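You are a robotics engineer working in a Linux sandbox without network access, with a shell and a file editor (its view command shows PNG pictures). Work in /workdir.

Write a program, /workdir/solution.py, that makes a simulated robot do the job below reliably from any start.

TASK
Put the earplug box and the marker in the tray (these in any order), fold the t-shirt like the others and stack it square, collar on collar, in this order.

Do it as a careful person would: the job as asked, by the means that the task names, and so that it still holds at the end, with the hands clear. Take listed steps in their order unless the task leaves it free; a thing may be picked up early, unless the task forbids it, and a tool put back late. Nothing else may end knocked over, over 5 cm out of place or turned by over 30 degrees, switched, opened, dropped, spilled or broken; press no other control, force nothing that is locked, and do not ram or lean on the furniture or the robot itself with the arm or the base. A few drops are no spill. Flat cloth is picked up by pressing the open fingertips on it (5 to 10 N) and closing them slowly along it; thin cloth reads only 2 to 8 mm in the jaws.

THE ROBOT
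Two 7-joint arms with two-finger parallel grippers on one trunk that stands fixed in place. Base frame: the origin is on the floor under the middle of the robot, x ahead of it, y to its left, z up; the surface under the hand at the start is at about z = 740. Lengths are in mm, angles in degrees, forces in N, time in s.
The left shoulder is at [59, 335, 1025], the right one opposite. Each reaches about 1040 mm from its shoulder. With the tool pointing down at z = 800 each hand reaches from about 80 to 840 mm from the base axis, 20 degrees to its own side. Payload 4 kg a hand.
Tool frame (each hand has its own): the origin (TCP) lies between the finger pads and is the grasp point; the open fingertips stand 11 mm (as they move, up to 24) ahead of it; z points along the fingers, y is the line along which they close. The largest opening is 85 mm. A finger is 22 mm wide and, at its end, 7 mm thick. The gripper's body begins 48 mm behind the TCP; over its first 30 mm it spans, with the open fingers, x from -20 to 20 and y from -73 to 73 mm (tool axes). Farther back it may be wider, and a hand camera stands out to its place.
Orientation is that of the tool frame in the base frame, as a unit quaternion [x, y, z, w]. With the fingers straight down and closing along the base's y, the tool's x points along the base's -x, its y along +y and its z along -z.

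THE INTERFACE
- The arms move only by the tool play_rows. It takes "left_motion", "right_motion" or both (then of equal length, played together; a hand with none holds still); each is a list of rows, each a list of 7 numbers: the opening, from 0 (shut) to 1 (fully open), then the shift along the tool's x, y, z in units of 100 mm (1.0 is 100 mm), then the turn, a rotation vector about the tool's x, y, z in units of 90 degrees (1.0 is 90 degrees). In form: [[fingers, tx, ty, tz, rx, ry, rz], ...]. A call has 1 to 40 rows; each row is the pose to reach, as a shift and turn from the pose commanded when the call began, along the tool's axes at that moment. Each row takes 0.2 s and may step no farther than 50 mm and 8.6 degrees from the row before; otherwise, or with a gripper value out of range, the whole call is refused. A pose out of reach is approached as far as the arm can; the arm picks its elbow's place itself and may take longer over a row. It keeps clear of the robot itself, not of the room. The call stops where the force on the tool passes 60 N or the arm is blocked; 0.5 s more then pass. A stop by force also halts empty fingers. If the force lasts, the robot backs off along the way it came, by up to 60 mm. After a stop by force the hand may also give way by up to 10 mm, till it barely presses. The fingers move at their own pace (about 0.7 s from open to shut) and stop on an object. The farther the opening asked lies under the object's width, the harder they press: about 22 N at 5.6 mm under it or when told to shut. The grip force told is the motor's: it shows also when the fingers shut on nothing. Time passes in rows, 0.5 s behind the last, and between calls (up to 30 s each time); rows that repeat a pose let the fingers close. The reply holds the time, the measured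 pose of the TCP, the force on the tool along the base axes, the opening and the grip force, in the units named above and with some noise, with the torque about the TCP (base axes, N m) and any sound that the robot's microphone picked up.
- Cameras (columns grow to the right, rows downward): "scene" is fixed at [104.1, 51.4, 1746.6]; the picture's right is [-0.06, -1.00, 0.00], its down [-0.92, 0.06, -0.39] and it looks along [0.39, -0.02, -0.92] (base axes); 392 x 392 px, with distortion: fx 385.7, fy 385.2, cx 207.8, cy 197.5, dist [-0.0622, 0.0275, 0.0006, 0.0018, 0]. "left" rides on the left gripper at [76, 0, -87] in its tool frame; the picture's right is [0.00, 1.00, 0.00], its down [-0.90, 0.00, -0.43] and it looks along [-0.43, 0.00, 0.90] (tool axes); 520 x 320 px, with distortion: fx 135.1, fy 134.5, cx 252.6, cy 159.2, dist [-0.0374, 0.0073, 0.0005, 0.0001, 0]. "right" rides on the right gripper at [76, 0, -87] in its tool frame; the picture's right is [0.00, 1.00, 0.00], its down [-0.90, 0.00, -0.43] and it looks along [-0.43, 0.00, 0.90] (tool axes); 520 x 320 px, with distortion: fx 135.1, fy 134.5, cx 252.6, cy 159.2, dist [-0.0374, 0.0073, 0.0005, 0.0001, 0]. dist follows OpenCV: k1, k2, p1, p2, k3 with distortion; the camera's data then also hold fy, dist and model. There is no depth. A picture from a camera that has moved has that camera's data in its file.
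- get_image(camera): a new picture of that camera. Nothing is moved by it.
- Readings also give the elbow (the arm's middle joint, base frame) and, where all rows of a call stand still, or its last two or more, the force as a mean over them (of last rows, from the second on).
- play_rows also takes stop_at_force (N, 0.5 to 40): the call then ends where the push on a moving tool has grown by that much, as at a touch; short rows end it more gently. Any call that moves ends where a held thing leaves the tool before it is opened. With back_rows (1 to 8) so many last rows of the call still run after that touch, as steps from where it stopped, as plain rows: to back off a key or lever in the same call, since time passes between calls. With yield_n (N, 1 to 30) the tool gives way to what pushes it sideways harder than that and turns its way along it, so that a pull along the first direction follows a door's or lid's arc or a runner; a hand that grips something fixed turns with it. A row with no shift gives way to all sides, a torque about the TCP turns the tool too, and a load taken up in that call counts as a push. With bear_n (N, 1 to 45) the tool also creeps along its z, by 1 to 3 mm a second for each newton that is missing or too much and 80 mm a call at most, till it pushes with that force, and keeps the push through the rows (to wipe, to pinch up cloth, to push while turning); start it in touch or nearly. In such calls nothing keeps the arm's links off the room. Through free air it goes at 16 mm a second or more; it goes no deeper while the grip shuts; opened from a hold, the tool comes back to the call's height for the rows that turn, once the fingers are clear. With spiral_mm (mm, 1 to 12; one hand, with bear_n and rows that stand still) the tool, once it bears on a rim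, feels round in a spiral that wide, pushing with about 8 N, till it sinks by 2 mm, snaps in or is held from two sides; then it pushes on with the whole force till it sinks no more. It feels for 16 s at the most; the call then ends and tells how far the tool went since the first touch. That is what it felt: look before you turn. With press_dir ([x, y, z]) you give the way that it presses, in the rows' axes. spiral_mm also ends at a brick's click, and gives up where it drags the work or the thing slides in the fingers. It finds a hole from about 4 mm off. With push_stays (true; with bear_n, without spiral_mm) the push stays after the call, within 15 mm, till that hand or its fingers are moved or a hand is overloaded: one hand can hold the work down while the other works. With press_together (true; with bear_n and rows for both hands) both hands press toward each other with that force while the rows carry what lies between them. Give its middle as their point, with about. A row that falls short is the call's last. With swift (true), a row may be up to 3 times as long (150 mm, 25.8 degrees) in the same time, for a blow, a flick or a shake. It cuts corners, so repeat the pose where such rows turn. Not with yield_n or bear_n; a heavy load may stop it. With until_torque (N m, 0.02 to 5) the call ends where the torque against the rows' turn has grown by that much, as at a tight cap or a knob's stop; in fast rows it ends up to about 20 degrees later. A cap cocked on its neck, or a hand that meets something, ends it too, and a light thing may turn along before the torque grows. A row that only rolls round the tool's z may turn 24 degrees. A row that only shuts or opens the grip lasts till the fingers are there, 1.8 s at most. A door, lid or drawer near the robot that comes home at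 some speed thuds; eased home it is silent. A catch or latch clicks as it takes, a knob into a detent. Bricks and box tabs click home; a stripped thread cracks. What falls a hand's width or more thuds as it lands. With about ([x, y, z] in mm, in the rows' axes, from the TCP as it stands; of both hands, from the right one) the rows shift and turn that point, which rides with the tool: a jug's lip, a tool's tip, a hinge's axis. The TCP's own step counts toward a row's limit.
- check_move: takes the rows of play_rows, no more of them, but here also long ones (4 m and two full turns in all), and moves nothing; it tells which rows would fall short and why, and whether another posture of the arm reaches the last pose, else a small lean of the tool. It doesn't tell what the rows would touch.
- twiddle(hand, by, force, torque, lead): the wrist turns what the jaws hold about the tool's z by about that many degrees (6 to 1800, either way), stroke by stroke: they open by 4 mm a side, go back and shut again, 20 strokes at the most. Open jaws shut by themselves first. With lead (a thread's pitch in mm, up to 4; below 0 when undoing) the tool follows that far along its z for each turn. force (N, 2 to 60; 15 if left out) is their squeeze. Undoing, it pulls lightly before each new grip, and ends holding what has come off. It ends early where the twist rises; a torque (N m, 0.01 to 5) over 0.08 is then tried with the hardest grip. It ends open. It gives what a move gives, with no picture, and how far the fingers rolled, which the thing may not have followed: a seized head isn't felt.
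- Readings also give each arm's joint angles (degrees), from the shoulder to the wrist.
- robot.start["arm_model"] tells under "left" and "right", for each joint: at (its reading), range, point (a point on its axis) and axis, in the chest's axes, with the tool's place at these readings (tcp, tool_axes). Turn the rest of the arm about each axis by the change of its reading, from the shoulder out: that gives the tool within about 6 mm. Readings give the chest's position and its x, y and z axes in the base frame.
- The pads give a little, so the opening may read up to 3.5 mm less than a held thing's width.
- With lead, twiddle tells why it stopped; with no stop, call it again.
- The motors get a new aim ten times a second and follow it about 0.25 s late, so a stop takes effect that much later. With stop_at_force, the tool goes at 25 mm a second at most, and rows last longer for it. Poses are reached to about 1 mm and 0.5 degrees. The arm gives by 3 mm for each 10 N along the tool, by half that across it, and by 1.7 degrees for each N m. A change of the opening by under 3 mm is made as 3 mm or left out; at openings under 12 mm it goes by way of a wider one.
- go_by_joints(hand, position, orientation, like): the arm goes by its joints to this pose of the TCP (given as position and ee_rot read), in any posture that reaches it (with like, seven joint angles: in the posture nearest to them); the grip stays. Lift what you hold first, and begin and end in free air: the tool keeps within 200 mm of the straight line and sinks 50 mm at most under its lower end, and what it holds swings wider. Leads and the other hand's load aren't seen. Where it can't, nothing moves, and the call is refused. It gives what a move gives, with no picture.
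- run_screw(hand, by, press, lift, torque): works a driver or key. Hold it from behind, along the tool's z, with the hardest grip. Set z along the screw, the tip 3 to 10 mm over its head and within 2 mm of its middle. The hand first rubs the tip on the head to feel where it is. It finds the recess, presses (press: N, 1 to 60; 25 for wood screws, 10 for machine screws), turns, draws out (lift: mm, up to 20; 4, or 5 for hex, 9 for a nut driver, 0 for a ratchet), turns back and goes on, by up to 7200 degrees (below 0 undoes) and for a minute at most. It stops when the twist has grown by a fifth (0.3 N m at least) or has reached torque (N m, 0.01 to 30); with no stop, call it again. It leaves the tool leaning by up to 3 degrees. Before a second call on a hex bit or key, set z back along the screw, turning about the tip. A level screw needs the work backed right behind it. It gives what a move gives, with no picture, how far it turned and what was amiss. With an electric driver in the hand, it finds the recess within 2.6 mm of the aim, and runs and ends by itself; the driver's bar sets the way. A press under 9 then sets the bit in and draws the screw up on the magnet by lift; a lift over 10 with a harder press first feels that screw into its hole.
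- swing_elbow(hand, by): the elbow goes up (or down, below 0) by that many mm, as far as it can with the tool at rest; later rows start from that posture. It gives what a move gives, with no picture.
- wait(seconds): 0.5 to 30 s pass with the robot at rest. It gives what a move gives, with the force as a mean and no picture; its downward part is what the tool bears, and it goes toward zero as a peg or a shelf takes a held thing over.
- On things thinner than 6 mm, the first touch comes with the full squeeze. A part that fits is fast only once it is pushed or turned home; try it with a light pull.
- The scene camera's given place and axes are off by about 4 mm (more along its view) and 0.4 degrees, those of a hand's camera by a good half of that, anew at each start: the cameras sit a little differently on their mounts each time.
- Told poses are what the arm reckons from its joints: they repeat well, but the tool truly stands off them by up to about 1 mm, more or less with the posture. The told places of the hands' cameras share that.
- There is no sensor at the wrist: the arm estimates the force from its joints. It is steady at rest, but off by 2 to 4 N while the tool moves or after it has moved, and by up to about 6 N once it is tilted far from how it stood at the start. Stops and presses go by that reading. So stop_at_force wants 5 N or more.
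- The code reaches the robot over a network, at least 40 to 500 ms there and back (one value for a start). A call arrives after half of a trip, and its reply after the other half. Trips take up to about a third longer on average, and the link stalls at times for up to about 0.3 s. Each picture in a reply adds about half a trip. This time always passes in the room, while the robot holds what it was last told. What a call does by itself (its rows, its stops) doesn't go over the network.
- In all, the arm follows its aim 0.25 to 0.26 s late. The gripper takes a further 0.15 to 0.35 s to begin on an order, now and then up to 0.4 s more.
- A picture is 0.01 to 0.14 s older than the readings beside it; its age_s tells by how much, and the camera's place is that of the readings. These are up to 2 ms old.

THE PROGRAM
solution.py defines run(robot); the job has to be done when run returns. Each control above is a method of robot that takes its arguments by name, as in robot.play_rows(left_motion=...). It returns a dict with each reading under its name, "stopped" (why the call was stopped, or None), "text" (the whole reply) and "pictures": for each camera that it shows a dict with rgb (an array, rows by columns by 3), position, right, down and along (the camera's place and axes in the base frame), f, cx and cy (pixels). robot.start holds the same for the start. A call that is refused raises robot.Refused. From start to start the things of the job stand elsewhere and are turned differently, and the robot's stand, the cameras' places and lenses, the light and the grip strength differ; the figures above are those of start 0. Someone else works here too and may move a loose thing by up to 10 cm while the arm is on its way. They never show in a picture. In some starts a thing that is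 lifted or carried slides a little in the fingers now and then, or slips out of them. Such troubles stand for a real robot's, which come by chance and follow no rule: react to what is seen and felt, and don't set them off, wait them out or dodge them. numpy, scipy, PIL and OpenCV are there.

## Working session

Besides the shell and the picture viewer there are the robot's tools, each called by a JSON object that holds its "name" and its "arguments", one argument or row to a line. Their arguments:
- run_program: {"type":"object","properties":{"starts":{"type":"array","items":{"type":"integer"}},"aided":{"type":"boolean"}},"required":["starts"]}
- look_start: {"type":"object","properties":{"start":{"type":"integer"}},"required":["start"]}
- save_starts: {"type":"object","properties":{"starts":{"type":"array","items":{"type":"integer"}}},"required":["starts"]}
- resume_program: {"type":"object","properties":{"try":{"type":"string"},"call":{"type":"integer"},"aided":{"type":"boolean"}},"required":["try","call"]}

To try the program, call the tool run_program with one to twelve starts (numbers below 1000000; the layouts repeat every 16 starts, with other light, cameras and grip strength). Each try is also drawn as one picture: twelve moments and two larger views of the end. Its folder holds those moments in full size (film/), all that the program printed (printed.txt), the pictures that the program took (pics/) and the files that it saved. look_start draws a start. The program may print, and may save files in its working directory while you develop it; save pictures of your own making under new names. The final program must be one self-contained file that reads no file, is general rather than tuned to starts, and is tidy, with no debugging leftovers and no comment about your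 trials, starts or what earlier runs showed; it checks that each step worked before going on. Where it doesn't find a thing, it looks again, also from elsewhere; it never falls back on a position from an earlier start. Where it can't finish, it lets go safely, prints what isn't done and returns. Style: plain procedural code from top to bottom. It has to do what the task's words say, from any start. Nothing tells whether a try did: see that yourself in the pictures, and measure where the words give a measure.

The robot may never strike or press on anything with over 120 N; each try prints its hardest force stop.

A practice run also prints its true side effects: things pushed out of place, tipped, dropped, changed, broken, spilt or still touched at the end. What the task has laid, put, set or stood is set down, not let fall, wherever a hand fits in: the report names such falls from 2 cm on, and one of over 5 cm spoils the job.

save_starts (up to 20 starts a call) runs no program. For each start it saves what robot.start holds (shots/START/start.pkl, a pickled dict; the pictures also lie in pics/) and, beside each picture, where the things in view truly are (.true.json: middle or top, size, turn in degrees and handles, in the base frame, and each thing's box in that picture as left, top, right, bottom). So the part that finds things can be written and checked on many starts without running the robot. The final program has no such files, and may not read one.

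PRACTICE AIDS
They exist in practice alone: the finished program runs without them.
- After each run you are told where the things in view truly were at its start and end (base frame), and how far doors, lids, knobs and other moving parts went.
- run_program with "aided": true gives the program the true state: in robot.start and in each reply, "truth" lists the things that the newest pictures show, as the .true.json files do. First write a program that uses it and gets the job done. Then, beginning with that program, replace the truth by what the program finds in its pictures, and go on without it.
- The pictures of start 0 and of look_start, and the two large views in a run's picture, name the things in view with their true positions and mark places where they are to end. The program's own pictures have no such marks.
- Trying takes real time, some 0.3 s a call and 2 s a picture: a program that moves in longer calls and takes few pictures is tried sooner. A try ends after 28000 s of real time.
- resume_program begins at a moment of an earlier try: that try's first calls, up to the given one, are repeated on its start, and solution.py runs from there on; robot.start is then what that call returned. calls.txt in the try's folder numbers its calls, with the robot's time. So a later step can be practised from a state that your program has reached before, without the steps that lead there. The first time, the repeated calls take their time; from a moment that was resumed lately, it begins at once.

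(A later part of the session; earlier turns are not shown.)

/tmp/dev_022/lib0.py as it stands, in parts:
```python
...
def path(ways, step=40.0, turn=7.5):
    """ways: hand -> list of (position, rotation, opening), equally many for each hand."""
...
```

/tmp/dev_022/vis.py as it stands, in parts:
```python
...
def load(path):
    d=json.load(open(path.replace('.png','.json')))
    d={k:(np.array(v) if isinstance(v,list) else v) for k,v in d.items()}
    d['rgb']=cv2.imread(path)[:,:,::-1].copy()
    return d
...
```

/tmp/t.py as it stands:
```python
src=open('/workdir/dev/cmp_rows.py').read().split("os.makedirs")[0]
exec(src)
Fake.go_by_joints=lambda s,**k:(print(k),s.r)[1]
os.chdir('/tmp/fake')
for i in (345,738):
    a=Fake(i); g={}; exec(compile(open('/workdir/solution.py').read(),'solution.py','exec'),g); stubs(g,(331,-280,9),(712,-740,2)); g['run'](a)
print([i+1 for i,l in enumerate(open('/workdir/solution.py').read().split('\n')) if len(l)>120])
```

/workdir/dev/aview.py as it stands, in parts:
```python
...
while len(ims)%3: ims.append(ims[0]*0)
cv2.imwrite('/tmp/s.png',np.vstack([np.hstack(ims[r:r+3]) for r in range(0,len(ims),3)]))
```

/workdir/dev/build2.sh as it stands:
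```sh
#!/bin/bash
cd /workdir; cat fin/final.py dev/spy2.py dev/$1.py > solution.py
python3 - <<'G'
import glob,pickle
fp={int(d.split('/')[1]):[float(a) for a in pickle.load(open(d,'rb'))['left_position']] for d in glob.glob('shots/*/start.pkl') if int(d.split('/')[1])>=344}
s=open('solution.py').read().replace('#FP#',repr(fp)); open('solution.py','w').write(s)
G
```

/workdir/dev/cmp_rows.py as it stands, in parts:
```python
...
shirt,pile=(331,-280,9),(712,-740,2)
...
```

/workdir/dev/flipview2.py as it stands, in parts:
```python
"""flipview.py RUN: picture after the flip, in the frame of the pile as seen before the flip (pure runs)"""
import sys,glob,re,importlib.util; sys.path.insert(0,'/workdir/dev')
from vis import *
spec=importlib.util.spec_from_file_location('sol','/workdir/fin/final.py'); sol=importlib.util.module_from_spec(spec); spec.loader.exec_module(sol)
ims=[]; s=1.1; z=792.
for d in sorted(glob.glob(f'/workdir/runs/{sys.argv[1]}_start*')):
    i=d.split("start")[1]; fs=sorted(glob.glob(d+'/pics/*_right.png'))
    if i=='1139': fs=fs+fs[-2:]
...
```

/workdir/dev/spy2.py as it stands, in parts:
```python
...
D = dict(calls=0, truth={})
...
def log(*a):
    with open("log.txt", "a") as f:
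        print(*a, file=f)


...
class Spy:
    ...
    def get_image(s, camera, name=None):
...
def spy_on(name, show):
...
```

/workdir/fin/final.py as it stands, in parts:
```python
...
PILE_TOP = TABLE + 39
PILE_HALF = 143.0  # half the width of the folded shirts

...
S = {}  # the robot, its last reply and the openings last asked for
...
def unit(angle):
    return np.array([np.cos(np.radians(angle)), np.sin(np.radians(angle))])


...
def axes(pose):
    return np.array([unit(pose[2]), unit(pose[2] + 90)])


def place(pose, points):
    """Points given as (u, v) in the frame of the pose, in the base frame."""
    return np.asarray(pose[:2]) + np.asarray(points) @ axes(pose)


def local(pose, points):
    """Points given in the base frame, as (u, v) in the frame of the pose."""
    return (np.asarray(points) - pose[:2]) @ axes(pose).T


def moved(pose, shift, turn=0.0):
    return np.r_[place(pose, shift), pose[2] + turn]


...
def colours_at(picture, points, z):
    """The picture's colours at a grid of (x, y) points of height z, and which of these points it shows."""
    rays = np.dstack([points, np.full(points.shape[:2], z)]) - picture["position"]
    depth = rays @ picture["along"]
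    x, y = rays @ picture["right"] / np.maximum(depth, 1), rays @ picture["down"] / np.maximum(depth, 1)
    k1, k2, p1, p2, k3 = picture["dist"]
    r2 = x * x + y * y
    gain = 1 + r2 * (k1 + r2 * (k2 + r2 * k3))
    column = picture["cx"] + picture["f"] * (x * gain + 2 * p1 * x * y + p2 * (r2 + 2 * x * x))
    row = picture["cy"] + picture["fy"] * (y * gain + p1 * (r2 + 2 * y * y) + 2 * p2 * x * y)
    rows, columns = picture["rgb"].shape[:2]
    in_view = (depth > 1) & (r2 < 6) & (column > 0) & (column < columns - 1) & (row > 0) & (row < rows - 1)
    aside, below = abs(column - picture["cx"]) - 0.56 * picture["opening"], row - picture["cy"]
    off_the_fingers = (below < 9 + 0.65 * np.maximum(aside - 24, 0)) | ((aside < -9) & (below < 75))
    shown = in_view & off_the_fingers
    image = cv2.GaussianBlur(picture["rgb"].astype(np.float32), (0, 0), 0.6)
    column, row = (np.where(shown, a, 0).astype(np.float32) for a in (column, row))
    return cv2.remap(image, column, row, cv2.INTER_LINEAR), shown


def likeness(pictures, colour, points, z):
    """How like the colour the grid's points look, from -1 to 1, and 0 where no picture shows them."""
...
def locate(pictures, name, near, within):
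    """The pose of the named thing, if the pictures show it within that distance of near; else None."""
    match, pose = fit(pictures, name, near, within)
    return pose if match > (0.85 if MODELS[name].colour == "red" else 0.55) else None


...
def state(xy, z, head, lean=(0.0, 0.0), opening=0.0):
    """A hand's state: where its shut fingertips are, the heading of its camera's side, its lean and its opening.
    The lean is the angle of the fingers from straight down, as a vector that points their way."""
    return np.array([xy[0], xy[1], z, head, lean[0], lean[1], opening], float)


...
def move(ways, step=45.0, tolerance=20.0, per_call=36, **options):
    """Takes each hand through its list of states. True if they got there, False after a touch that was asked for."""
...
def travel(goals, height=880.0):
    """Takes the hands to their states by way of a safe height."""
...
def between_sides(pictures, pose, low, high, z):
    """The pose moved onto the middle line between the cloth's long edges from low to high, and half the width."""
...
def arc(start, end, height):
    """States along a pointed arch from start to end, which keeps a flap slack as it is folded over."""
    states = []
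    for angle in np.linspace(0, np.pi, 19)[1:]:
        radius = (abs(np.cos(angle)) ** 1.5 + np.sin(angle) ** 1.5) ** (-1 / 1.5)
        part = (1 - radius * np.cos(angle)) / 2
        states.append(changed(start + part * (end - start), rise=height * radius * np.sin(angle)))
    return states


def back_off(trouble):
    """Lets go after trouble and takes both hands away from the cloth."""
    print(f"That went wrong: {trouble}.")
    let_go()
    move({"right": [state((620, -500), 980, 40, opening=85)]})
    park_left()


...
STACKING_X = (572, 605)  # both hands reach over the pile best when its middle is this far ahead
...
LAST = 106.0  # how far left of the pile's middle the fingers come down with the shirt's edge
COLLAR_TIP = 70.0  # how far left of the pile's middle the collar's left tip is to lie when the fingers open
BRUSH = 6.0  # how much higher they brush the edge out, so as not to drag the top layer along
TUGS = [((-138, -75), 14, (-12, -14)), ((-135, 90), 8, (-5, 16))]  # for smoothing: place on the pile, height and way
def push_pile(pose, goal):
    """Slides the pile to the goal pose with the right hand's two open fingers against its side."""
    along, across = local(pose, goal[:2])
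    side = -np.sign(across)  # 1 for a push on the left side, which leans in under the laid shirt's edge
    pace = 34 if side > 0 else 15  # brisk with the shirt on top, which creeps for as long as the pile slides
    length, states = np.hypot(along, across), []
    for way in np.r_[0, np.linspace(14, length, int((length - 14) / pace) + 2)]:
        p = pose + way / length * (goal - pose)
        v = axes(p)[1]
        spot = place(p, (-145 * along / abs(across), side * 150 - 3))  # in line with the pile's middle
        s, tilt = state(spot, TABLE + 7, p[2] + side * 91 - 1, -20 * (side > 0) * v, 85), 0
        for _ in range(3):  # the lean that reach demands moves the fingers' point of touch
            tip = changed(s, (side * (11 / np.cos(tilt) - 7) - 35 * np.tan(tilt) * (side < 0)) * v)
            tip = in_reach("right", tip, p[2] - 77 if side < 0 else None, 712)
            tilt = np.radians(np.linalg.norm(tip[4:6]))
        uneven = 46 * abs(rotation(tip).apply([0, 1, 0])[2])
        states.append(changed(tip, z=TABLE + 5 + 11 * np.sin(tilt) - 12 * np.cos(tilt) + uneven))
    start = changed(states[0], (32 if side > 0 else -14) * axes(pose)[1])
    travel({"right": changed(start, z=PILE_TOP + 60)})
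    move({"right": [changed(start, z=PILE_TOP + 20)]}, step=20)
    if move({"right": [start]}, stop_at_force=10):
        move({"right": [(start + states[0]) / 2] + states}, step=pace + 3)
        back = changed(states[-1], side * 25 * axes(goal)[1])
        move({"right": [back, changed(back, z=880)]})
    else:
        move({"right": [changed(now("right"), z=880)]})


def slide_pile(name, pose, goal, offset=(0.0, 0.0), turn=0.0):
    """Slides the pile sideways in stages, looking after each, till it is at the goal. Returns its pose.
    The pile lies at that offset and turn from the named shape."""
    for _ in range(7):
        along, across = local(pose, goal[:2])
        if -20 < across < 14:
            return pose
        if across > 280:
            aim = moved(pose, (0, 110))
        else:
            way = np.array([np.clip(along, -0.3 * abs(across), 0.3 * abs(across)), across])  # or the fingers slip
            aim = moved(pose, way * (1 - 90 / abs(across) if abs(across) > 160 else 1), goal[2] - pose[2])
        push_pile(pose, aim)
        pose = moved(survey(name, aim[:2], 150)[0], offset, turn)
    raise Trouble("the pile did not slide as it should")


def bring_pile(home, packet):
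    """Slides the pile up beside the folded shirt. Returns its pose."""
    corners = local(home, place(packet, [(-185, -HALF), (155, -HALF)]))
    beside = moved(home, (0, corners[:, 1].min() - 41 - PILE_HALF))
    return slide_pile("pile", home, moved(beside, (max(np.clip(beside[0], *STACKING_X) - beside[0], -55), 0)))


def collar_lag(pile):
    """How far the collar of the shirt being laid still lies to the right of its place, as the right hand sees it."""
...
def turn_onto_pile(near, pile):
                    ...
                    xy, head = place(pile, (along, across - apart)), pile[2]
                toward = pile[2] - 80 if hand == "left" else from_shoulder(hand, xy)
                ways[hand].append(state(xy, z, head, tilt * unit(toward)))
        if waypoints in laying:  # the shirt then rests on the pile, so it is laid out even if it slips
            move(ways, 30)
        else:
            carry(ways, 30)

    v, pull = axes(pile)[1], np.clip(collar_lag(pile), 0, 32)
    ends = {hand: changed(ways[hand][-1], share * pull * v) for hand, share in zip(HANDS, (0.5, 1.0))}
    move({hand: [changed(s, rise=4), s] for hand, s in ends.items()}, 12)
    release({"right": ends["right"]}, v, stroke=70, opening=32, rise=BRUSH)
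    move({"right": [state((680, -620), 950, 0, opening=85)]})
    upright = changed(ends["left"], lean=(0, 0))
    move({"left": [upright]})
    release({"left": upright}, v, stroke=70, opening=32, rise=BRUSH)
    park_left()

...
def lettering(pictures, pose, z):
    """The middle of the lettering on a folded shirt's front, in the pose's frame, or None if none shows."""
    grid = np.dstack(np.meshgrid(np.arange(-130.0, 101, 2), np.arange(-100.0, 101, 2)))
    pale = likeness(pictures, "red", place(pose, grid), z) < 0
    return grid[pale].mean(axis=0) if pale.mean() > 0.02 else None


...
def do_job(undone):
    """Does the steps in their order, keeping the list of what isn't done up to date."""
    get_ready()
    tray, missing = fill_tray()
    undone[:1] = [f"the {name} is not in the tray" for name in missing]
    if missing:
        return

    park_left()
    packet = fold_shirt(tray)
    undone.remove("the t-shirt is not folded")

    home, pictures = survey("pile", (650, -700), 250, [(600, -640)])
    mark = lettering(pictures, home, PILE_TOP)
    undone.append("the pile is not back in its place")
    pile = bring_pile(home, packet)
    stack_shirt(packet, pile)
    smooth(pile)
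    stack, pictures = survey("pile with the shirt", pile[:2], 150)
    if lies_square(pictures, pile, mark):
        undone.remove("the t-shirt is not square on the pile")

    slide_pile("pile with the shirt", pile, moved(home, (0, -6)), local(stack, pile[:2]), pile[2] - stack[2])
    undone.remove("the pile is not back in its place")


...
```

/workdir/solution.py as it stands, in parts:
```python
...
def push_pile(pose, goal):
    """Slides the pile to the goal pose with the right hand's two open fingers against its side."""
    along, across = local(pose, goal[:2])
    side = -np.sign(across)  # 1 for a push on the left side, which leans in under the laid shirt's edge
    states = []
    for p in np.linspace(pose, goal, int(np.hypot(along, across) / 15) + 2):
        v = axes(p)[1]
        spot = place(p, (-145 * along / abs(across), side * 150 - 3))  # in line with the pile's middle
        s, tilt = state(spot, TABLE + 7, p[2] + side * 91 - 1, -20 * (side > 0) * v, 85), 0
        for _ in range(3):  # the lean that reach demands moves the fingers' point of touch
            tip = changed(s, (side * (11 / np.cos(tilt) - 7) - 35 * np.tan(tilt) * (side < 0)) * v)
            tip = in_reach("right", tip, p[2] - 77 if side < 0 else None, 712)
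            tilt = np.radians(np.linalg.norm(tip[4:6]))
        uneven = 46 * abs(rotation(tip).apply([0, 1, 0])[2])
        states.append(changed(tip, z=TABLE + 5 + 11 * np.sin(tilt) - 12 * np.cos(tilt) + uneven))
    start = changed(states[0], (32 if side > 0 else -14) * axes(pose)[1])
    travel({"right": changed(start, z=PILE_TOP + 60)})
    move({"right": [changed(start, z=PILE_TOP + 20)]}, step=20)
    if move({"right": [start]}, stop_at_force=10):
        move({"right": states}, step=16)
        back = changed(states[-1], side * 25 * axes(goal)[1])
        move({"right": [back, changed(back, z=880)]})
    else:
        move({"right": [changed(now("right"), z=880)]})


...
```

View /tmp/s2.png

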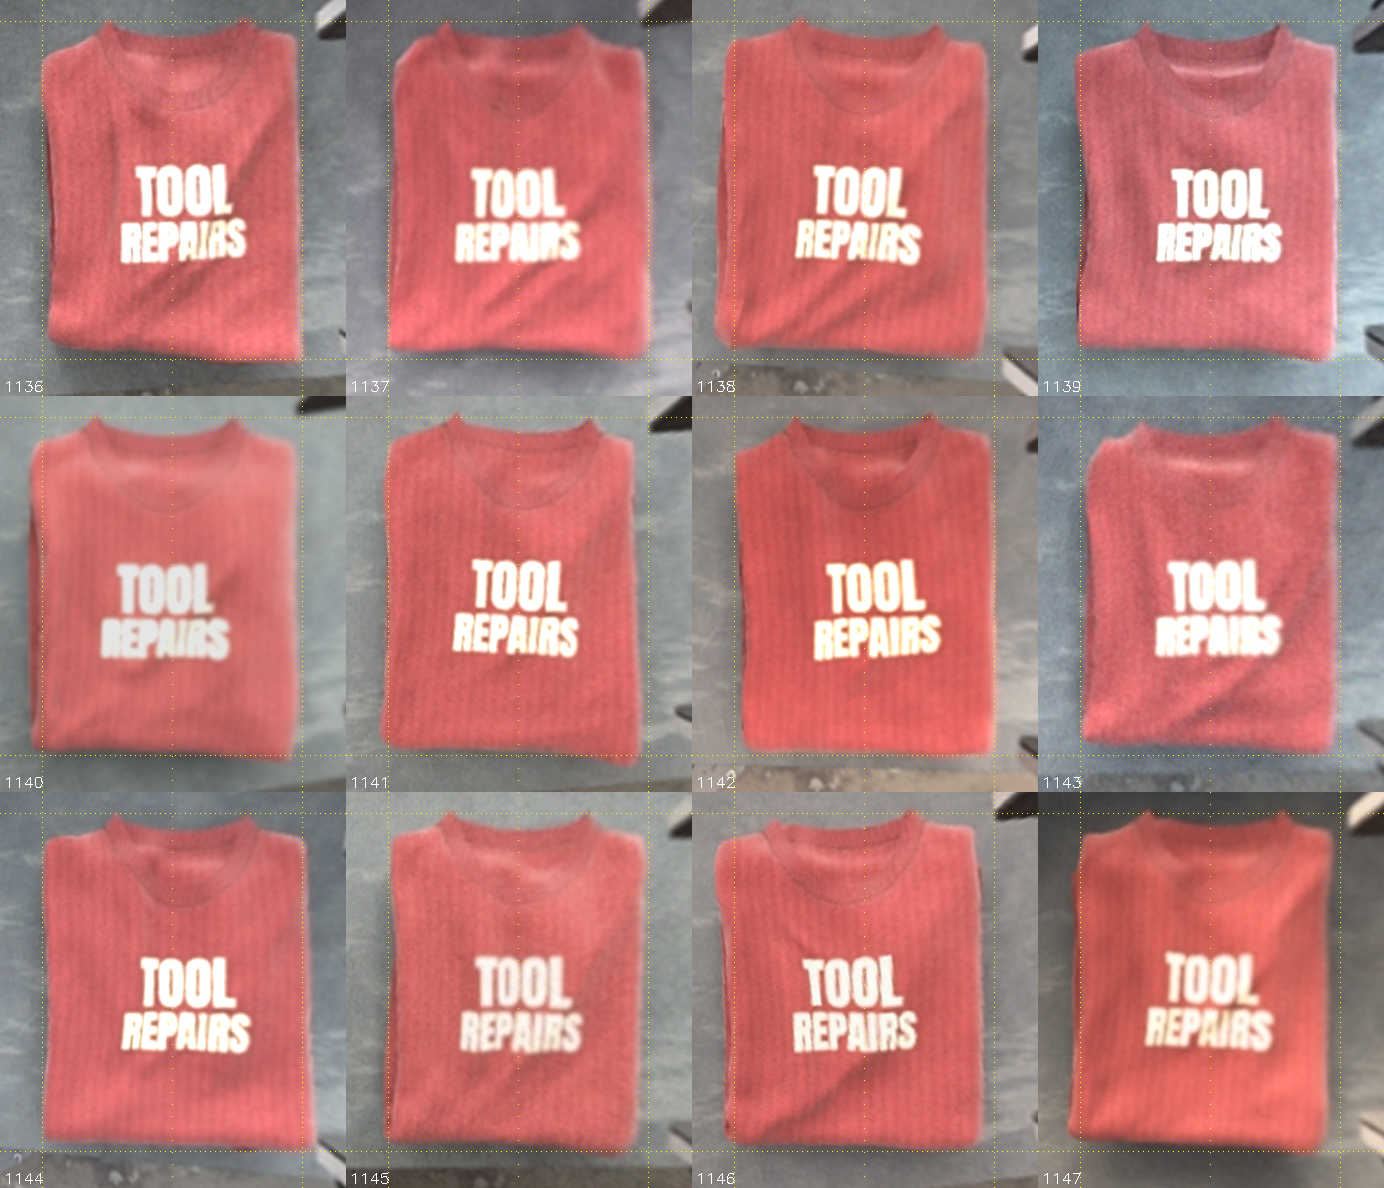

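```bash
cd /workdir && cat > dev/lagview.py <<'E'
import sys,glob,re,importlib.util; sys.path.insert(0,'/workdir/dev')
from vis import *
spec=importlib.util.spec_from_file_location('sol','/workdir/fin/final.py'); sol=importlib.util.module_from_spec(spec); spec.loader.exec_module(sol)
END={1124:3,1125:-12,1126:-11,1127:-4,1128:-3,1129:-14,1130:-5,1131:0,1132:-5,1133:-4,1134:-22,1135:1,1136:-17,1137:-1,1138:-12,1139:-13,1140:-1,1141:-11,1142:-6,1143:-10,1144:-18,1145:-7,1146:13,1147:-18}
ims=[]; rows=[]
for d in sorted(glob.glob('/workdir/runs/037_start*')+glob.glob('/workdir/runs/050_start*')):
    i=d.split("start")[1]; fs=sorted(glob.glob(d+'/pics/*_right.png'))
    if i=='1139': fs=fs+fs[-2:]
    if i=='1147': fs=fs[:-5]
    if i=='1144': fs=fs[:-7]+fs[-6:]
    P=lambda k,o=85:dict(load(fs[k]),opening=o)
    def under(p): return p['position'][:2]-76*sol.unit(99)
    b=P(-8); pile=sol.locate([b],'pile',under(b),150)
    b=P(-7); pk=sol.locate([b],'folded shirt',under(b),150)
    pk,half=sol.between_sides([b],pk,-160,130,752)
    q=P(-4,8); sol.look=lambda h:q
    lag=sol.collar_lag(pile)
    p=P(-3); s=1.1
    U,V=np.meshgrid(np.arange(210,-225,-s),np.arange(190,-190,-s),indexing='ij')
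    W=sol.place(pile,np.dstack([U,V])); m=sol.likeness([p],'red',W,792)>0
    n,lab,st,_=cv2.connectedComponentsWithStats(m.astype('u1')); m=lab==1+st[1:,4].argmax()
    c=[(V[m&(abs(U-k)<2)].max()+V[m&(abs(U-k)<2)].min())/2 for k in (-150,0,120)]
    mark=sol.lettering([p],pile,809)
    rows.append((lag,2*half,*c,mark[1],END[int(i)])); print(i,'lag %.0f w %.0f centre %.0f %.0f %.0f mark %.0f end neck %d'%rows[-1])
    U,V=np.meshgrid(np.arange(230,90,-.7),np.arange(130,-50,-.7),indexing='ij')
    rgb,sh=sol.colours_at(q,sol.place(pile,np.dstack([U,V])),787); im=np.clip(rgb[:,:,::-1]*sh[:,:,None]*1.3,0,255).astype('u1').copy()
    im[::4,int((130-70+lag)/.7)]=(0,255,255); im[::10,int(60/.7)]=(255,255,0)
    cv2.putText(im,'%s %.0f'%(i,lag),(3,15),0,.5,(255,255,255)); ims.append(im)
cv2.imwrite('/tmp/s.png',np.vstack([np.hstack(ims[r:r+6]) for r in range(0,len(ims),6)]))
R=np.array(rows); A=np.c_[np.ones(len(R)),np.clip(R[:,0],0,32),R[:,1]-311]
for k,n in enumerate(('near','mid','far','mark','neck')):
    x=np.linalg.lstsq(A,R[:,2+k],rcond=None)[0]; print(n,x.round(2),'sd',R[:,2+k].std().round(1),(R[:,2+k]-A@x).std().round(1))
E
python3 dev/lagview.py
```

```text
1124 lag 0 w 310 centre 1 6 6 mark 5 end neck 3
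1125 lag 4 w 315 centre 4 -4 -3 mark -4 end neck -12
1126 lag 24 w 314 centre 16 4 11 mark 8 end neck -11
1127 lag 28 w 313 centre 16 15 15 mark 13 end neck -4
1128 lag 10 w 315 centre 23 7 9 mark 4 end neck -3
1129 lag 8 w 313 centre 7 0 1 mark 2 end neck -14
1130 lag 27 w 310 centre 14 14 17 mark 1 end neck -5
1131 lag 42 w 306 centre 13 18 20 mark 3 end neck 0
1132 lag 14 w 309 centre 5 5 7 mark 7 end neck -5
1133 lag 26 w 319 centre 11 10 10 mark 3 end neck -4
1134 lag 12 w 315 centre 9 10 12 mark 3 end neck -22
1135 lag 25 w 310 centre 22 23 20 mark 17 end neck 1
1136 lag 6 w 314 centre 0 0 5 mark -7 end neck -17
1137 lag -0 w 310 centre 1 -1 0 mark 6 end neck -1
1138 lag 23 w 312 centre 23 15 12 mark 9 end neck -12
1139 lag 1 w 309 centre 9 2 8 mark -5 end neck -13
1140 lag 20 w 313 centre 12 15 13 mark 12 end neck -1
1141 lag 20 w 306 centre 10 9 12 mark 5 end neck -11
1142 lag 13 w 313 centre 7 -1 6 mark -8 end neck -6
1143 lag -2 w 308 centre 6 1 -0 mark -3 end neck -10
1144 lag 8 w 320 centre 16 -5 4 mark -10 end neck -18
1145 lag 6 w 309 centre 12 4 8 mark 1 end neck -7
1146 lag 6 w 311 centre 13 15 19 mark 16 end neck 13
1147 lag 14 w 311 centre 16 12 11 mark 5 end neck -18
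near [5.78 0.37 0.24] sd 6.4 5.1
mid [ 0.31  0.54 -0.65] sd 7.5 4.7
far [ 3.25  0.46 -0.41] sd 6.2 3.9
mark [-0.39  0.31 -0.55] sd 7.0 6.0
neck [-8.26  0.1  -0.65] sd 7.8 7.4
```

View /tmp/s.png

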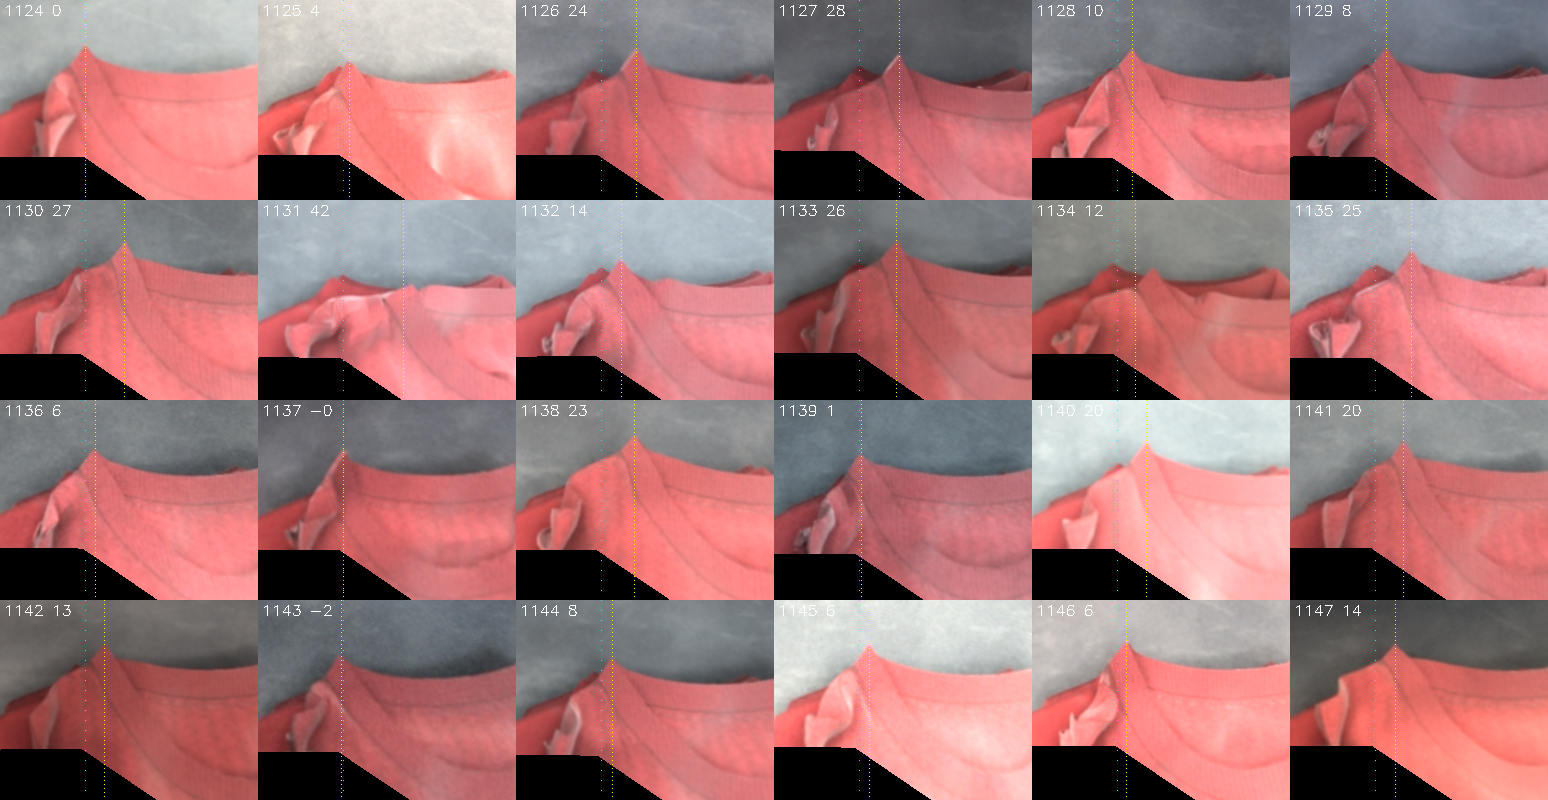

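```bash
cd /workdir && python3 - <<'E'
p='fin/final.py'; s=open(p).read()
def rep(a,b):
    global s
    assert s.count(a)==1,a
    s=s.replace(a,b)
rep('''    pace = 34 if side > 0 else 15  # brisk with the shirt on top, which creeps for as long as the pile slides
    length, states = np.hypot(along, across), []
    for way in np.r_[0, np.linspace(14, length, int((length - 14) / pace) + 2)]:
        p = pose + way / length * (goal - pose)
        v = axes(p)[1]
''','''    states = []
    for p in np.linspace(pose, goal, int(np.hypot(along, across) / 15) + 2):
        v = axes(p)[1]
''')
rep('''        move({"right": [(start + states[0]) / 2] + states}, step=pace + 3)
''','''        move({"right": states}, step=16)
''')
rep('''def slide_pile(name, pose, goal, offset=(0.0, 0.0), turn=0.0):
    """Slides the pile sideways in stages, looking after each, till it is at the goal. Returns its pose.
    The pile lies at that offset and turn from the named shape."""''','''def slide_pile(name, pose, goal, within, offset=(0.0, 0.0), turn=0.0):
    """Slides the pile sideways in stages, looking after each, till it is within that much to the right of the goal
    or a little to its left. Returns its pose. The pile lies at that offset and turn from the named shape."""''')
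rep("        if -20 < across < 14:","        if -20 < across < within:")
rep('''        push_pile(pose, aim)
''','''        try:
            push_pile(pose, aim)
        except Trouble as trouble:
            back_off(trouble)
''')
rep('''    return slide_pile("pile", home, moved(beside, (max(np.clip(beside[0], *STACKING_X) - beside[0], -55), 0)))''',
    '''    return slide_pile("pile", home, moved(beside, (max(np.clip(beside[0], *STACKING_X) - beside[0], -55), 0)), 14)''')
rep('''moved(home, (0, -6)), local(stack''','''moved(home, (0, -6)), 30, local(stack''')
rep('''    v, pull = axes(pile)[1], np.clip(collar_lag(pile), 0, 32)
''','''    v, pull = axes(pile)[1], np.clip(CREEP + 0.6 * collar_lag(pile), 0, 32)
''')
rep('''COLLAR_TIP = 70.0  # how far left of the pile's middle the collar's left tip is to lie when the fingers open
''','''COLLAR_TIP = 70.0  # how far left of the pile's middle the collar's left tip belongs
CREEP = 9.0  # how far the shirt is drawn beyond that, as it creeps back while the pile slides
''')
open(p,'w').write(s)
E
cat > dev/x_sm.py <<'E'


# ---- smoothing variants
R_, L_, F_ = TUGS[0], TUGS[1], ((60, 90), 8, (0, 12))
ORDER = [R_, L_, R_]
VARIANTS = {i: dict(ORDER=[R_, L_, R_] if k % 2 == 0 else [L_, R_, F_]) for k, i in enumerate([523, 524, 525, 526, 527, 528, 529, 531, 532, 533, 534, 535])}
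plain_smooth = smooth
spy_on("collar_lag", lambda out, *a: ("NOTE lag", out))


def above(pile):
    travel({"right": state(pile[:2], 1020, 99, opening=85)})
    S["robot"].get_image("right", name="above")
    s, p = D["truth"]["red t-shirt"], D["truth"]["folded red t-shirt"]
    pose = np.r_[p["centre"][:2], p["yaw"] + 90]
    log("NOTE above pile", pose, "est", pile.round(), "mid", local(pose, s["centre"][:2]).round(), "neck", local(pose, s["neck"][:2]).round(),
        "corners", local(pose, np.array(s["corners"])[:, :2]).round().astype(int).tolist(), "top", s["top_z"])


def smooth(pile):
    above(pile)
    for tug in ORDER:
        TUGS[:] = [tug]
        plain_smooth(pile)
        above(pile)
E
cp fin/final.py solution.py; python3 /tmp/t.py; bash dev/build2.sh x_sm; python3 -c "
import importlib.util
spec=importlib.util.spec_from_file_location('s','solution.py'); m=importlib.util.module_from_spec(spec); spec.loader.exec_module(m); print([i in m.FP for i in m.VARIANTS])"
```

```text
Done.
{'hand': 'left', 'position': [480.0, 149.99999999999994, 1053.0], 'orientation': [-6.136584296267955e-17, 1.0, 0.0, -2.168404344971009e-19], 'like': [0, 25, -35, 80, 15, 80, 145]}
Done.
[]
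[True, True, True, True, True, True, True, True, True, True, True, True]
```

{"name": "run_program", "arguments": {
  "starts": [523,524,525,526,527,528,529,531,532,533,534,535],
  "aided": true
}}

```text
start 523: the program ran to its end; ended at 374 s after 171 calls; force stops 0; side effects: none; picture: runs/051_start523/film.png
truly, at the start (base frame, mm): earplug box middle [385.0, 140.0, 751.0], turned -76.0 degrees; tray inside top [433.0, 269.0, 744.0], turned -68.0 degrees; marker middle [485.0, 65.0, 749.0], turned -8.0 degrees; red t-shirt middle [694.0, -223.0, 742.0], its own corners (two of the hem, then the upper outer ends) [[370.0, -526.0, 742.0], [292.0, -34.0, 742.0], [816.0, 163.0, 741.0], [931.0, -551.0, 741.0]], the middle of its top edge [1003.0, -173.0, 742.0], 100% lying open; tray middle [433.0, 269.0, 755.0], turned -68.0 degrees
truly, at the end (base frame, mm): earplug box middle [443.0, 247.0, 755.0], turned -157.0 degrees; tray inside top [435.0, 263.0, 744.0], turned -68.0 degrees; marker middle [426.0, 279.0, 753.0], turned 23.0 degrees; red t-shirt middle [683.0, -755.0, 791.0], its own corners (two of the hem, then the upper outer ends) [[815.0, -663.0, 795.0], [809.0, -747.0, 781.0], [715.0, -831.0, 798.0], [761.0, -794.0, 807.0]], the middle of its top edge [869.0, -727.0, 781.0], 29% lying open; tray middle [435.0, 263.0, 755.0], turned -68.0 degrees; folded red t-shirt middle [698.0, -742.0, 769.0], turned -81.0 degrees; folded red t-shirt middle [702.0, -744.0, 750.0], turned -80.0 degrees
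Done.

start 524: the program ran to its end; ended at 406 s after 176 calls; force stops 0; side effects: none; picture: runs/051_start524/film.png
truly, at the start (base frame, mm): earplug box middle [346.0, 16.0, 751.0], turned -36.0 degrees; tray inside top [421.0, 264.0, 744.0], turned -73.0 degrees; marker middle [546.0, 116.0, 749.0], turned 9.0 degrees; red t-shirt middle [694.0, -223.0, 742.0], its own corners (two of the hem, then the upper outer ends) [[370.0, -526.0, 742.0], [292.0, -34.0, 742.0], [816.0, 163.0, 741.0], [931.0, -551.0, 741.0]], the middle of its top edge [1003.0, -173.0, 742.0], 100% lying open; tray middle [421.0, 264.0, 755.0], turned -73.0 degrees
truly, at the end (base frame, mm): earplug box middle [431.0, 247.0, 755.0], turned 18.0 degrees; tray inside top [421.0, 264.0, 744.0], turned -73.0 degrees; marker middle [416.0, 282.0, 753.0], turned 18.0 degrees; red t-shirt middle [622.0, -709.0, 789.0], its own corners (two of the hem, then the upper outer ends) [[773.0, -648.0, 795.0], [757.0, -749.0, 781.0], [691.0, -784.0, 798.0], [689.0, -760.0, 803.0]], the middle of its top edge [808.0, -703.0, 781.0], 30% lying open; tray middle [421.0, 264.0, 755.0], turned -73.0 degrees; folded red t-shirt middle [642.0, -718.0, 769.0], turned -88.0 degrees
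Done.

start 525: the program ran to its end; ended at 378 s after 171 calls; force stops 0; side effects: none; picture: runs/051_start525/film.png
truly, at the start (base frame, mm): earplug box middle [373.0, 141.0, 751.0], turned -89.0 degrees; tray inside top [438.0, 282.0, 744.0], turned -61.0 degrees; marker middle [540.0, 50.0, 749.0], turned 16.0 degrees; red t-shirt middle [694.0, -223.0, 742.0], its own corners (two of the hem, then the upper outer ends) [[370.0, -526.0, 742.0], [292.0, -34.0, 742.0], [816.0, 163.0, 741.0], [931.0, -551.0, 741.0]], the middle of its top edge [1003.0, -173.0, 742.0], 100% lying open; tray middle [438.0, 282.0, 755.0], turned -61.0 degrees
truly, at the end (base frame, mm): earplug box middle [446.0, 267.0, 755.0], turned 29.0 degrees; tray inside top [438.0, 282.0, 744.0], turned -61.0 degrees; marker middle [428.0, 301.0, 753.0], turned 29.0 degrees; red t-shirt middle [637.0, -738.0, 791.0], its own corners (two of the hem, then the upper outer ends) [[771.0, -687.0, 795.0], [760.0, -745.0, 781.0], [709.0, -775.0, 794.0], [710.0, -782.0, 806.0]], the middle of its top edge [824.0, -738.0, 781.0], 29% lying open; tray middle [438.0, 282.0, 755.0], turned -61.0 degrees; folded red t-shirt middle [655.0, -725.0, 769.0], turned -88.0 degrees; folded red t-shirt middle [659.0, -729.0, 750.0], turned -90.0 degrees
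Done.

start 526: the program ran to its end; ended at 403 s after 175 calls; force stops 0; side effects: none; picture: runs/051_start526/film.png
truly, at the start (base frame, mm): earplug box middle [389.0, 124.0, 751.0], turned -33.0 degrees; tray inside top [451.0, 271.0, 744.0], turned -92.0 degrees; marker middle [528.0, 104.0, 749.0], turned 11.0 degrees; red t-shirt middle [694.0, -223.0, 742.0], its own corners (two of the hem, then the upper outer ends) [[370.0, -526.0, 742.0], [292.0, -35.0, 742.0], [817.0, 163.0, 741.0], [930.0, -552.0, 741.0]], the middle of its top edge [1003.0, -174.0, 742.0], 100% lying open; tray middle [451.0, 271.0, 755.0], turned -92.0 degrees
truly, at the end (base frame, mm): earplug box middle [452.0, 253.0, 755.0], turned -1.0 degrees; tray inside top [451.0, 271.0, 744.0], turned -92.0 degrees; marker middle [452.0, 288.0, 753.0], turned -2.0 degrees; red t-shirt middle [615.0, -742.0, 790.0], its own corners (two of the hem, then the upper outer ends) [[770.0, -688.0, 786.0], [746.0, -772.0, 781.0], [651.0, -841.0, 795.0], [687.0, -794.0, 805.0]], the middle of its top edge [796.0, -723.0, 781.0], 29% lying open; tray middle [451.0, 271.0, 755.0], turned -92.0 degrees; folded red t-shirt middle [633.0, -728.0, 769.0], turned -86.0 degrees; folded red t-shirt middle [638.0, -731.0, 750.0], turned -88.0 degrees
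Done.

start 527: the program ran to its end; ended at 359 s after 175 calls; force stops 0; side effects: none; picture: runs/051_start527/film.png
truly, at the start (base frame, mm): earplug box middle [362.0, 144.0, 751.0], turned -46.0 degrees; tray inside top [405.0, 270.0, 744.0], turned -106.0 degrees; marker middle [475.0, 45.0, 749.0], turned -6.0 degrees; red t-shirt middle [694.0, -223.0, 742.0], its own corners (two of the hem, then the upper outer ends) [[370.0, -526.0, 742.0], [292.0, -35.0, 742.0], [817.0, 163.0, 741.0], [930.0, -552.0, 741.0]], the middle of its top edge [1003.0, -174.0, 742.0], 100% lying open; tray middle [405.0, 270.0, 755.0], turned -106.0 degrees
truly, at the end (base frame, mm): earplug box middle [401.0, 252.0, 755.0], turned -16.0 degrees; tray inside top [405.0, 270.0, 744.0], turned -106.0 degrees; marker middle [407.0, 289.0, 753.0], turned -17.0 degrees; red t-shirt middle [614.0, -764.0, 790.0], its own corners (two of the hem, then the upper outer ends) [[756.0, -691.0, 795.0], [747.0, -788.0, 781.0], [671.0, -844.0, 795.0], [683.0, -801.0, 798.0]], the middle of its top edge [800.0, -733.0, 781.0], 30% lying open; tray middle [405.0, 270.0, 755.0], turned -106.0 degrees; folded red t-shirt middle [637.0, -745.0, 769.0], turned -81.0 degrees; folded red t-shirt middle [644.0, -748.0, 750.0], turned -82.0 degrees
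Done.

start 528: the program ran to its end; ended at 363 s after 170 calls; force stops 0; side effects: none; picture: runs/051_start528/film.png
truly, at the start (base frame, mm): earplug box middle [374.0, 43.0, 751.0], turned -43.0 degrees; tray inside top [455.0, 257.0, 744.0], turned -96.0 degrees; marker middle [580.0, 36.0, 749.0], turned 4.0 degrees; red t-shirt middle [744.0, -223.0, 742.0], its own corners (two of the hem, then the upper outer ends) [[420.0, -526.0, 742.0], [342.0, -34.0, 742.0], [866.0, 163.0, 741.0], [981.0, -551.0, 741.0]], the middle of its top edge [1053.0, -173.0, 742.0], 100% lying open; tray middle [455.0, 257.0, 755.0], turned -96.0 degrees
truly, at the end (base frame, mm): earplug box middle [454.0, 241.0, 755.0], turned -6.0 degrees; tray inside top [455.0, 257.0, 744.0], turned -96.0 degrees; marker middle [459.0, 277.0, 753.0], turned -5.0 degrees; red t-shirt middle [690.0, -731.0, 790.0], its own corners (two of the hem, then the upper outer ends) [[824.0, -674.0, 797.0], [826.0, -738.0, 781.0], [730.0, -806.0, 793.0], [770.0, -771.0, 801.0]], the middle of its top edge [875.0, -732.0, 781.0], 29% lying open; tray middle [455.0, 257.0, 755.0], turned -96.0 degrees; folded red t-shirt middle [703.0, -728.0, 769.0], turned -87.0 degrees
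Done.

start 529: the program ran to its end; ended at 360 s after 175 calls; force stops 0; side effects: none; picture: runs/051_start529/film.png
truly, at the start (base frame, mm): earplug box middle [321.0, 70.0, 751.0], turned -39.0 degrees; tray inside top [381.0, 246.0, 744.0], turned -95.0 degrees; marker middle [447.0, 80.0, 749.0], turned 16.0 degrees; red t-shirt middle [694.0, -223.0, 742.0], its own corners (two of the hem, then the upper outer ends) [[370.0, -526.0, 742.0], [292.0, -34.0, 742.0], [816.0, 163.0, 741.0], [931.0, -551.0, 741.0]], the middle of its top edge [1003.0, -173.0, 742.0], 100% lying open; tray middle [381.0, 246.0, 755.0], turned -95.0 degrees
truly, at the end (base frame, mm): earplug box middle [381.0, 229.0, 755.0], turned -5.0 degrees; tray inside top [381.0, 246.0, 744.0], turned -95.0 degrees; marker middle [384.0, 261.0, 753.0], turned -6.0 degrees; red t-shirt middle [680.0, -745.0, 790.0], its own corners (two of the hem, then the upper outer ends) [[832.0, -680.0, 789.0], [787.0, -772.0, 783.0], [690.0, -856.0, 792.0], [752.0, -797.0, 802.0]], the middle of its top edge [873.0, -747.0, 781.0], 31% lying open; tray middle [381.0, 246.0, 755.0], turned -95.0 degrees; folded red t-shirt middle [702.0, -734.0, 769.0], turned -91.0 degrees; folded red t-shirt middle [706.0, -736.0, 750.0], turned -90.0 degrees
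Done.

start 531: the program ran to its end; ended at 418 s after 175 calls; force stops 0; side effects: none; picture: runs/051_start531/film.png
truly, at the start (base frame, mm): earplug box middle [377.0, 119.0, 751.0], turned -53.0 degrees; tray inside top [415.0, 249.0, 744.0], turned -74.0 degrees; marker middle [510.0, 137.0, 749.0], turned -3.0 degrees; red t-shirt middle [694.0, -223.0, 742.0], its own corners (two of the hem, then the upper outer ends) [[370.0, -526.0, 742.0], [292.0, -34.0, 742.0], [816.0, 163.0, 741.0], [931.0, -551.0, 741.0]], the middle of its top edge [1003.0, -173.0, 742.0], 100% lying open; tray middle [415.0, 249.0, 755.0], turned -74.0 degrees
truly, at the end (base frame, mm): earplug box middle [421.0, 232.0, 755.0], turned 16.0 degrees; tray inside top [415.0, 249.0, 744.0], turned -74.0 degrees; marker middle [408.0, 269.0, 753.0], turned 17.0 degrees; red t-shirt middle [659.0, -737.0, 790.0], its own corners (two of the hem, then the upper outer ends) [[804.0, -673.0, 787.0], [779.0, -741.0, 782.0], [718.0, -820.0, 797.0], [734.0, -781.0, 804.0]], the middle of its top edge [842.0, -708.0, 781.0], 30% lying open; tray middle [415.0, 249.0, 755.0], turned -74.0 degrees; folded red t-shirt middle [679.0, -728.0, 769.0], turned -80.0 degrees; folded red t-shirt middle [685.0, -729.0, 750.0], turned -81.0 degrees
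Done.

start 532: the program ran to its end; ended at 389 s after 177 calls; force stops 0; side effects: none; picture: runs/051_start532/film.png
truly, at the start (base frame, mm): earplug box middle [444.0, 25.0, 751.0], turned -87.0 degrees; tray inside top [465.0, 273.0, 744.0], turned -63.0 degrees; marker middle [548.0, 89.0, 749.0], turned -6.0 degrees; red t-shirt middle [694.0, -223.0, 742.0], its own corners (two of the hem, then the upper outer ends) [[370.0, -526.0, 742.0], [292.0, -34.0, 742.0], [816.0, 163.0, 741.0], [931.0, -551.0, 741.0]], the middle of its top edge [1003.0, -173.0, 742.0], 100% lying open; tray middle [465.0, 273.0, 755.0], turned -63.0 degrees
truly, at the end (base frame, mm): earplug box middle [476.0, 259.0, 755.0], turned 27.0 degrees; tray inside top [465.0, 273.0, 744.0], turned -63.0 degrees; marker middle [459.0, 288.0, 753.0], turned 28.0 degrees; red t-shirt middle [633.0, -717.0, 790.0], its own corners (two of the hem, then the upper outer ends) [[784.0, -666.0, 796.0], [755.0, -751.0, 783.0], [690.0, -810.0, 796.0], [697.0, -772.0, 803.0]], the middle of its top edge [825.0, -711.0, 781.0], 30% lying open; tray middle [465.0, 273.0, 755.0], turned -63.0 degrees; folded red t-shirt middle [645.0, -715.0, 769.0], turned -91.0 degrees; folded red t-shirt middle [648.0, -716.0, 750.0], turned -92.0 degrees
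Done.

start 533: the program ran to its end; ended at 400 s after 171 calls; force stops 0; side effects: none; picture: runs/051_start533/film.png
truly, at the start (base frame, mm): earplug box middle [333.0, 60.0, 751.0], turned -85.0 degrees; tray inside top [381.0, 263.0, 744.0], turned -70.0 degrees; marker middle [452.0, 113.0, 749.0], turned -32.0 degrees; red t-shirt middle [694.0, -223.0, 742.0], its own corners (two of the hem, then the upper outer ends) [[370.0, -526.0, 742.0], [292.0, -34.0, 742.0], [816.0, 163.0, 741.0], [931.0, -551.0, 741.0]], the middle of its top edge [1003.0, -173.0, 742.0], 100% lying open; tray middle [381.0, 263.0, 755.0], turned -70.0 degrees
truly, at the end (base frame, mm): earplug box middle [389.0, 243.0, 755.0], turned 20.0 degrees; tray inside top [381.0, 263.0, 744.0], turned -70.0 degrees; marker middle [374.0, 279.0, 753.0], turned -161.0 degrees; red t-shirt middle [615.0, -737.0, 790.0], its own corners (two of the hem, then the upper outer ends) [[763.0, -683.0, 787.0], [745.0, -754.0, 781.0], [634.0, -807.0, 794.0], [690.0, -789.0, 804.0]], the middle of its top edge [800.0, -717.0, 781.0], 29% lying open; tray middle [381.0, 263.0, 755.0], turned -70.0 degrees; folded red t-shirt middle [624.0, -734.0, 769.0], turned -85.0 degrees; folded red t-shirt middle [630.0, -735.0, 750.0], turned -85.0 degrees
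Done.

start 534: the program ran to its end; ended at 341 s after 170 calls; force stops 0; side effects: none; picture: runs/051_start534/film.png
truly, at the start (base frame, mm): earplug box middle [352.0, 100.0, 751.0], turned -91.0 degrees; tray inside top [386.0, 297.0, 744.0], turned -77.0 degrees; marker middle [457.0, 96.0, 749.0], turned -16.0 degrees; red t-shirt middle [694.0, -173.0, 742.0], its own corners (two of the hem, then the upper outer ends) [[370.0, -476.0, 742.0], [292.0, 16.0, 742.0], [816.0, 213.0, 741.0], [931.0, -501.0, 741.0]], the middle of its top edge [1003.0, -123.0, 742.0], 100% lying open; tray middle [386.0, 297.0, 755.0], turned -77.0 degrees
truly, at the end (base frame, mm): earplug box middle [390.0, 280.0, 755.0], turned 13.0 degrees; tray inside top [386.0, 297.0, 744.0], turned -77.0 degrees; marker middle [379.0, 314.0, 753.0], turned 13.0 degrees; red t-shirt middle [602.0, -671.0, 791.0], its own corners (two of the hem, then the upper outer ends) [[735.0, -561.0, 792.0], [743.0, -703.0, 781.0], [639.0, -790.0, 796.0], [682.0, -698.0, 794.0]], the middle of its top edge [781.0, -616.0, 781.0], 29% lying open; tray middle [386.0, 297.0, 755.0], turned -77.0 degrees; folded red t-shirt middle [609.0, -660.0, 769.0], turned -81.0 degrees; folded red t-shirt middle [616.0, -660.0, 750.0], turned -82.0 degrees
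Done.

start 535: the program ran to its end; ended at 369 s after 171 calls; force stops 0; side effects: none; picture: runs/051_start535/film.png
truly, at the start (base frame, mm): earplug box middle [453.0, 65.0, 751.0], turned -32.0 degrees; tray inside top [383.0, 264.0, 744.0], turned -44.0 degrees; marker middle [583.0, 92.0, 749.0], turned 21.0 degrees; red t-shirt middle [694.0, -223.0, 742.0], its own corners (two of the hem, then the upper outer ends) [[370.0, -526.0, 742.0], [292.0, -35.0, 742.0], [817.0, 163.0, 741.0], [930.0, -552.0, 741.0]], the middle of its top edge [1003.0, -174.0, 742.0], 100% lying open; tray middle [383.0, 264.0, 755.0], turned -44.0 degrees
truly, at the end (base frame, mm): earplug box middle [396.0, 253.0, 755.0], turned 46.0 degrees; tray inside top [383.0, 264.0, 744.0], turned -44.0 degrees; marker middle [367.0, 278.0, 753.0], turned 46.0 degrees; red t-shirt middle [604.0, -716.0, 790.0], its own corners (two of the hem, then the upper outer ends) [[732.0, -646.0, 790.0], [730.0, -718.0, 781.0], [690.0, -762.0, 790.0], [687.0, -746.0, 801.0]], the middle of its top edge [794.0, -713.0, 781.0], 29% lying open; tray middle [383.0, 264.0, 755.0], turned -44.0 degrees; folded red t-shirt middle [615.0, -715.0, 769.0], turned -84.0 degrees; folded red t-shirt middle [622.0, -717.0, 750.0], turned -85.0 degrees
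Done.
```

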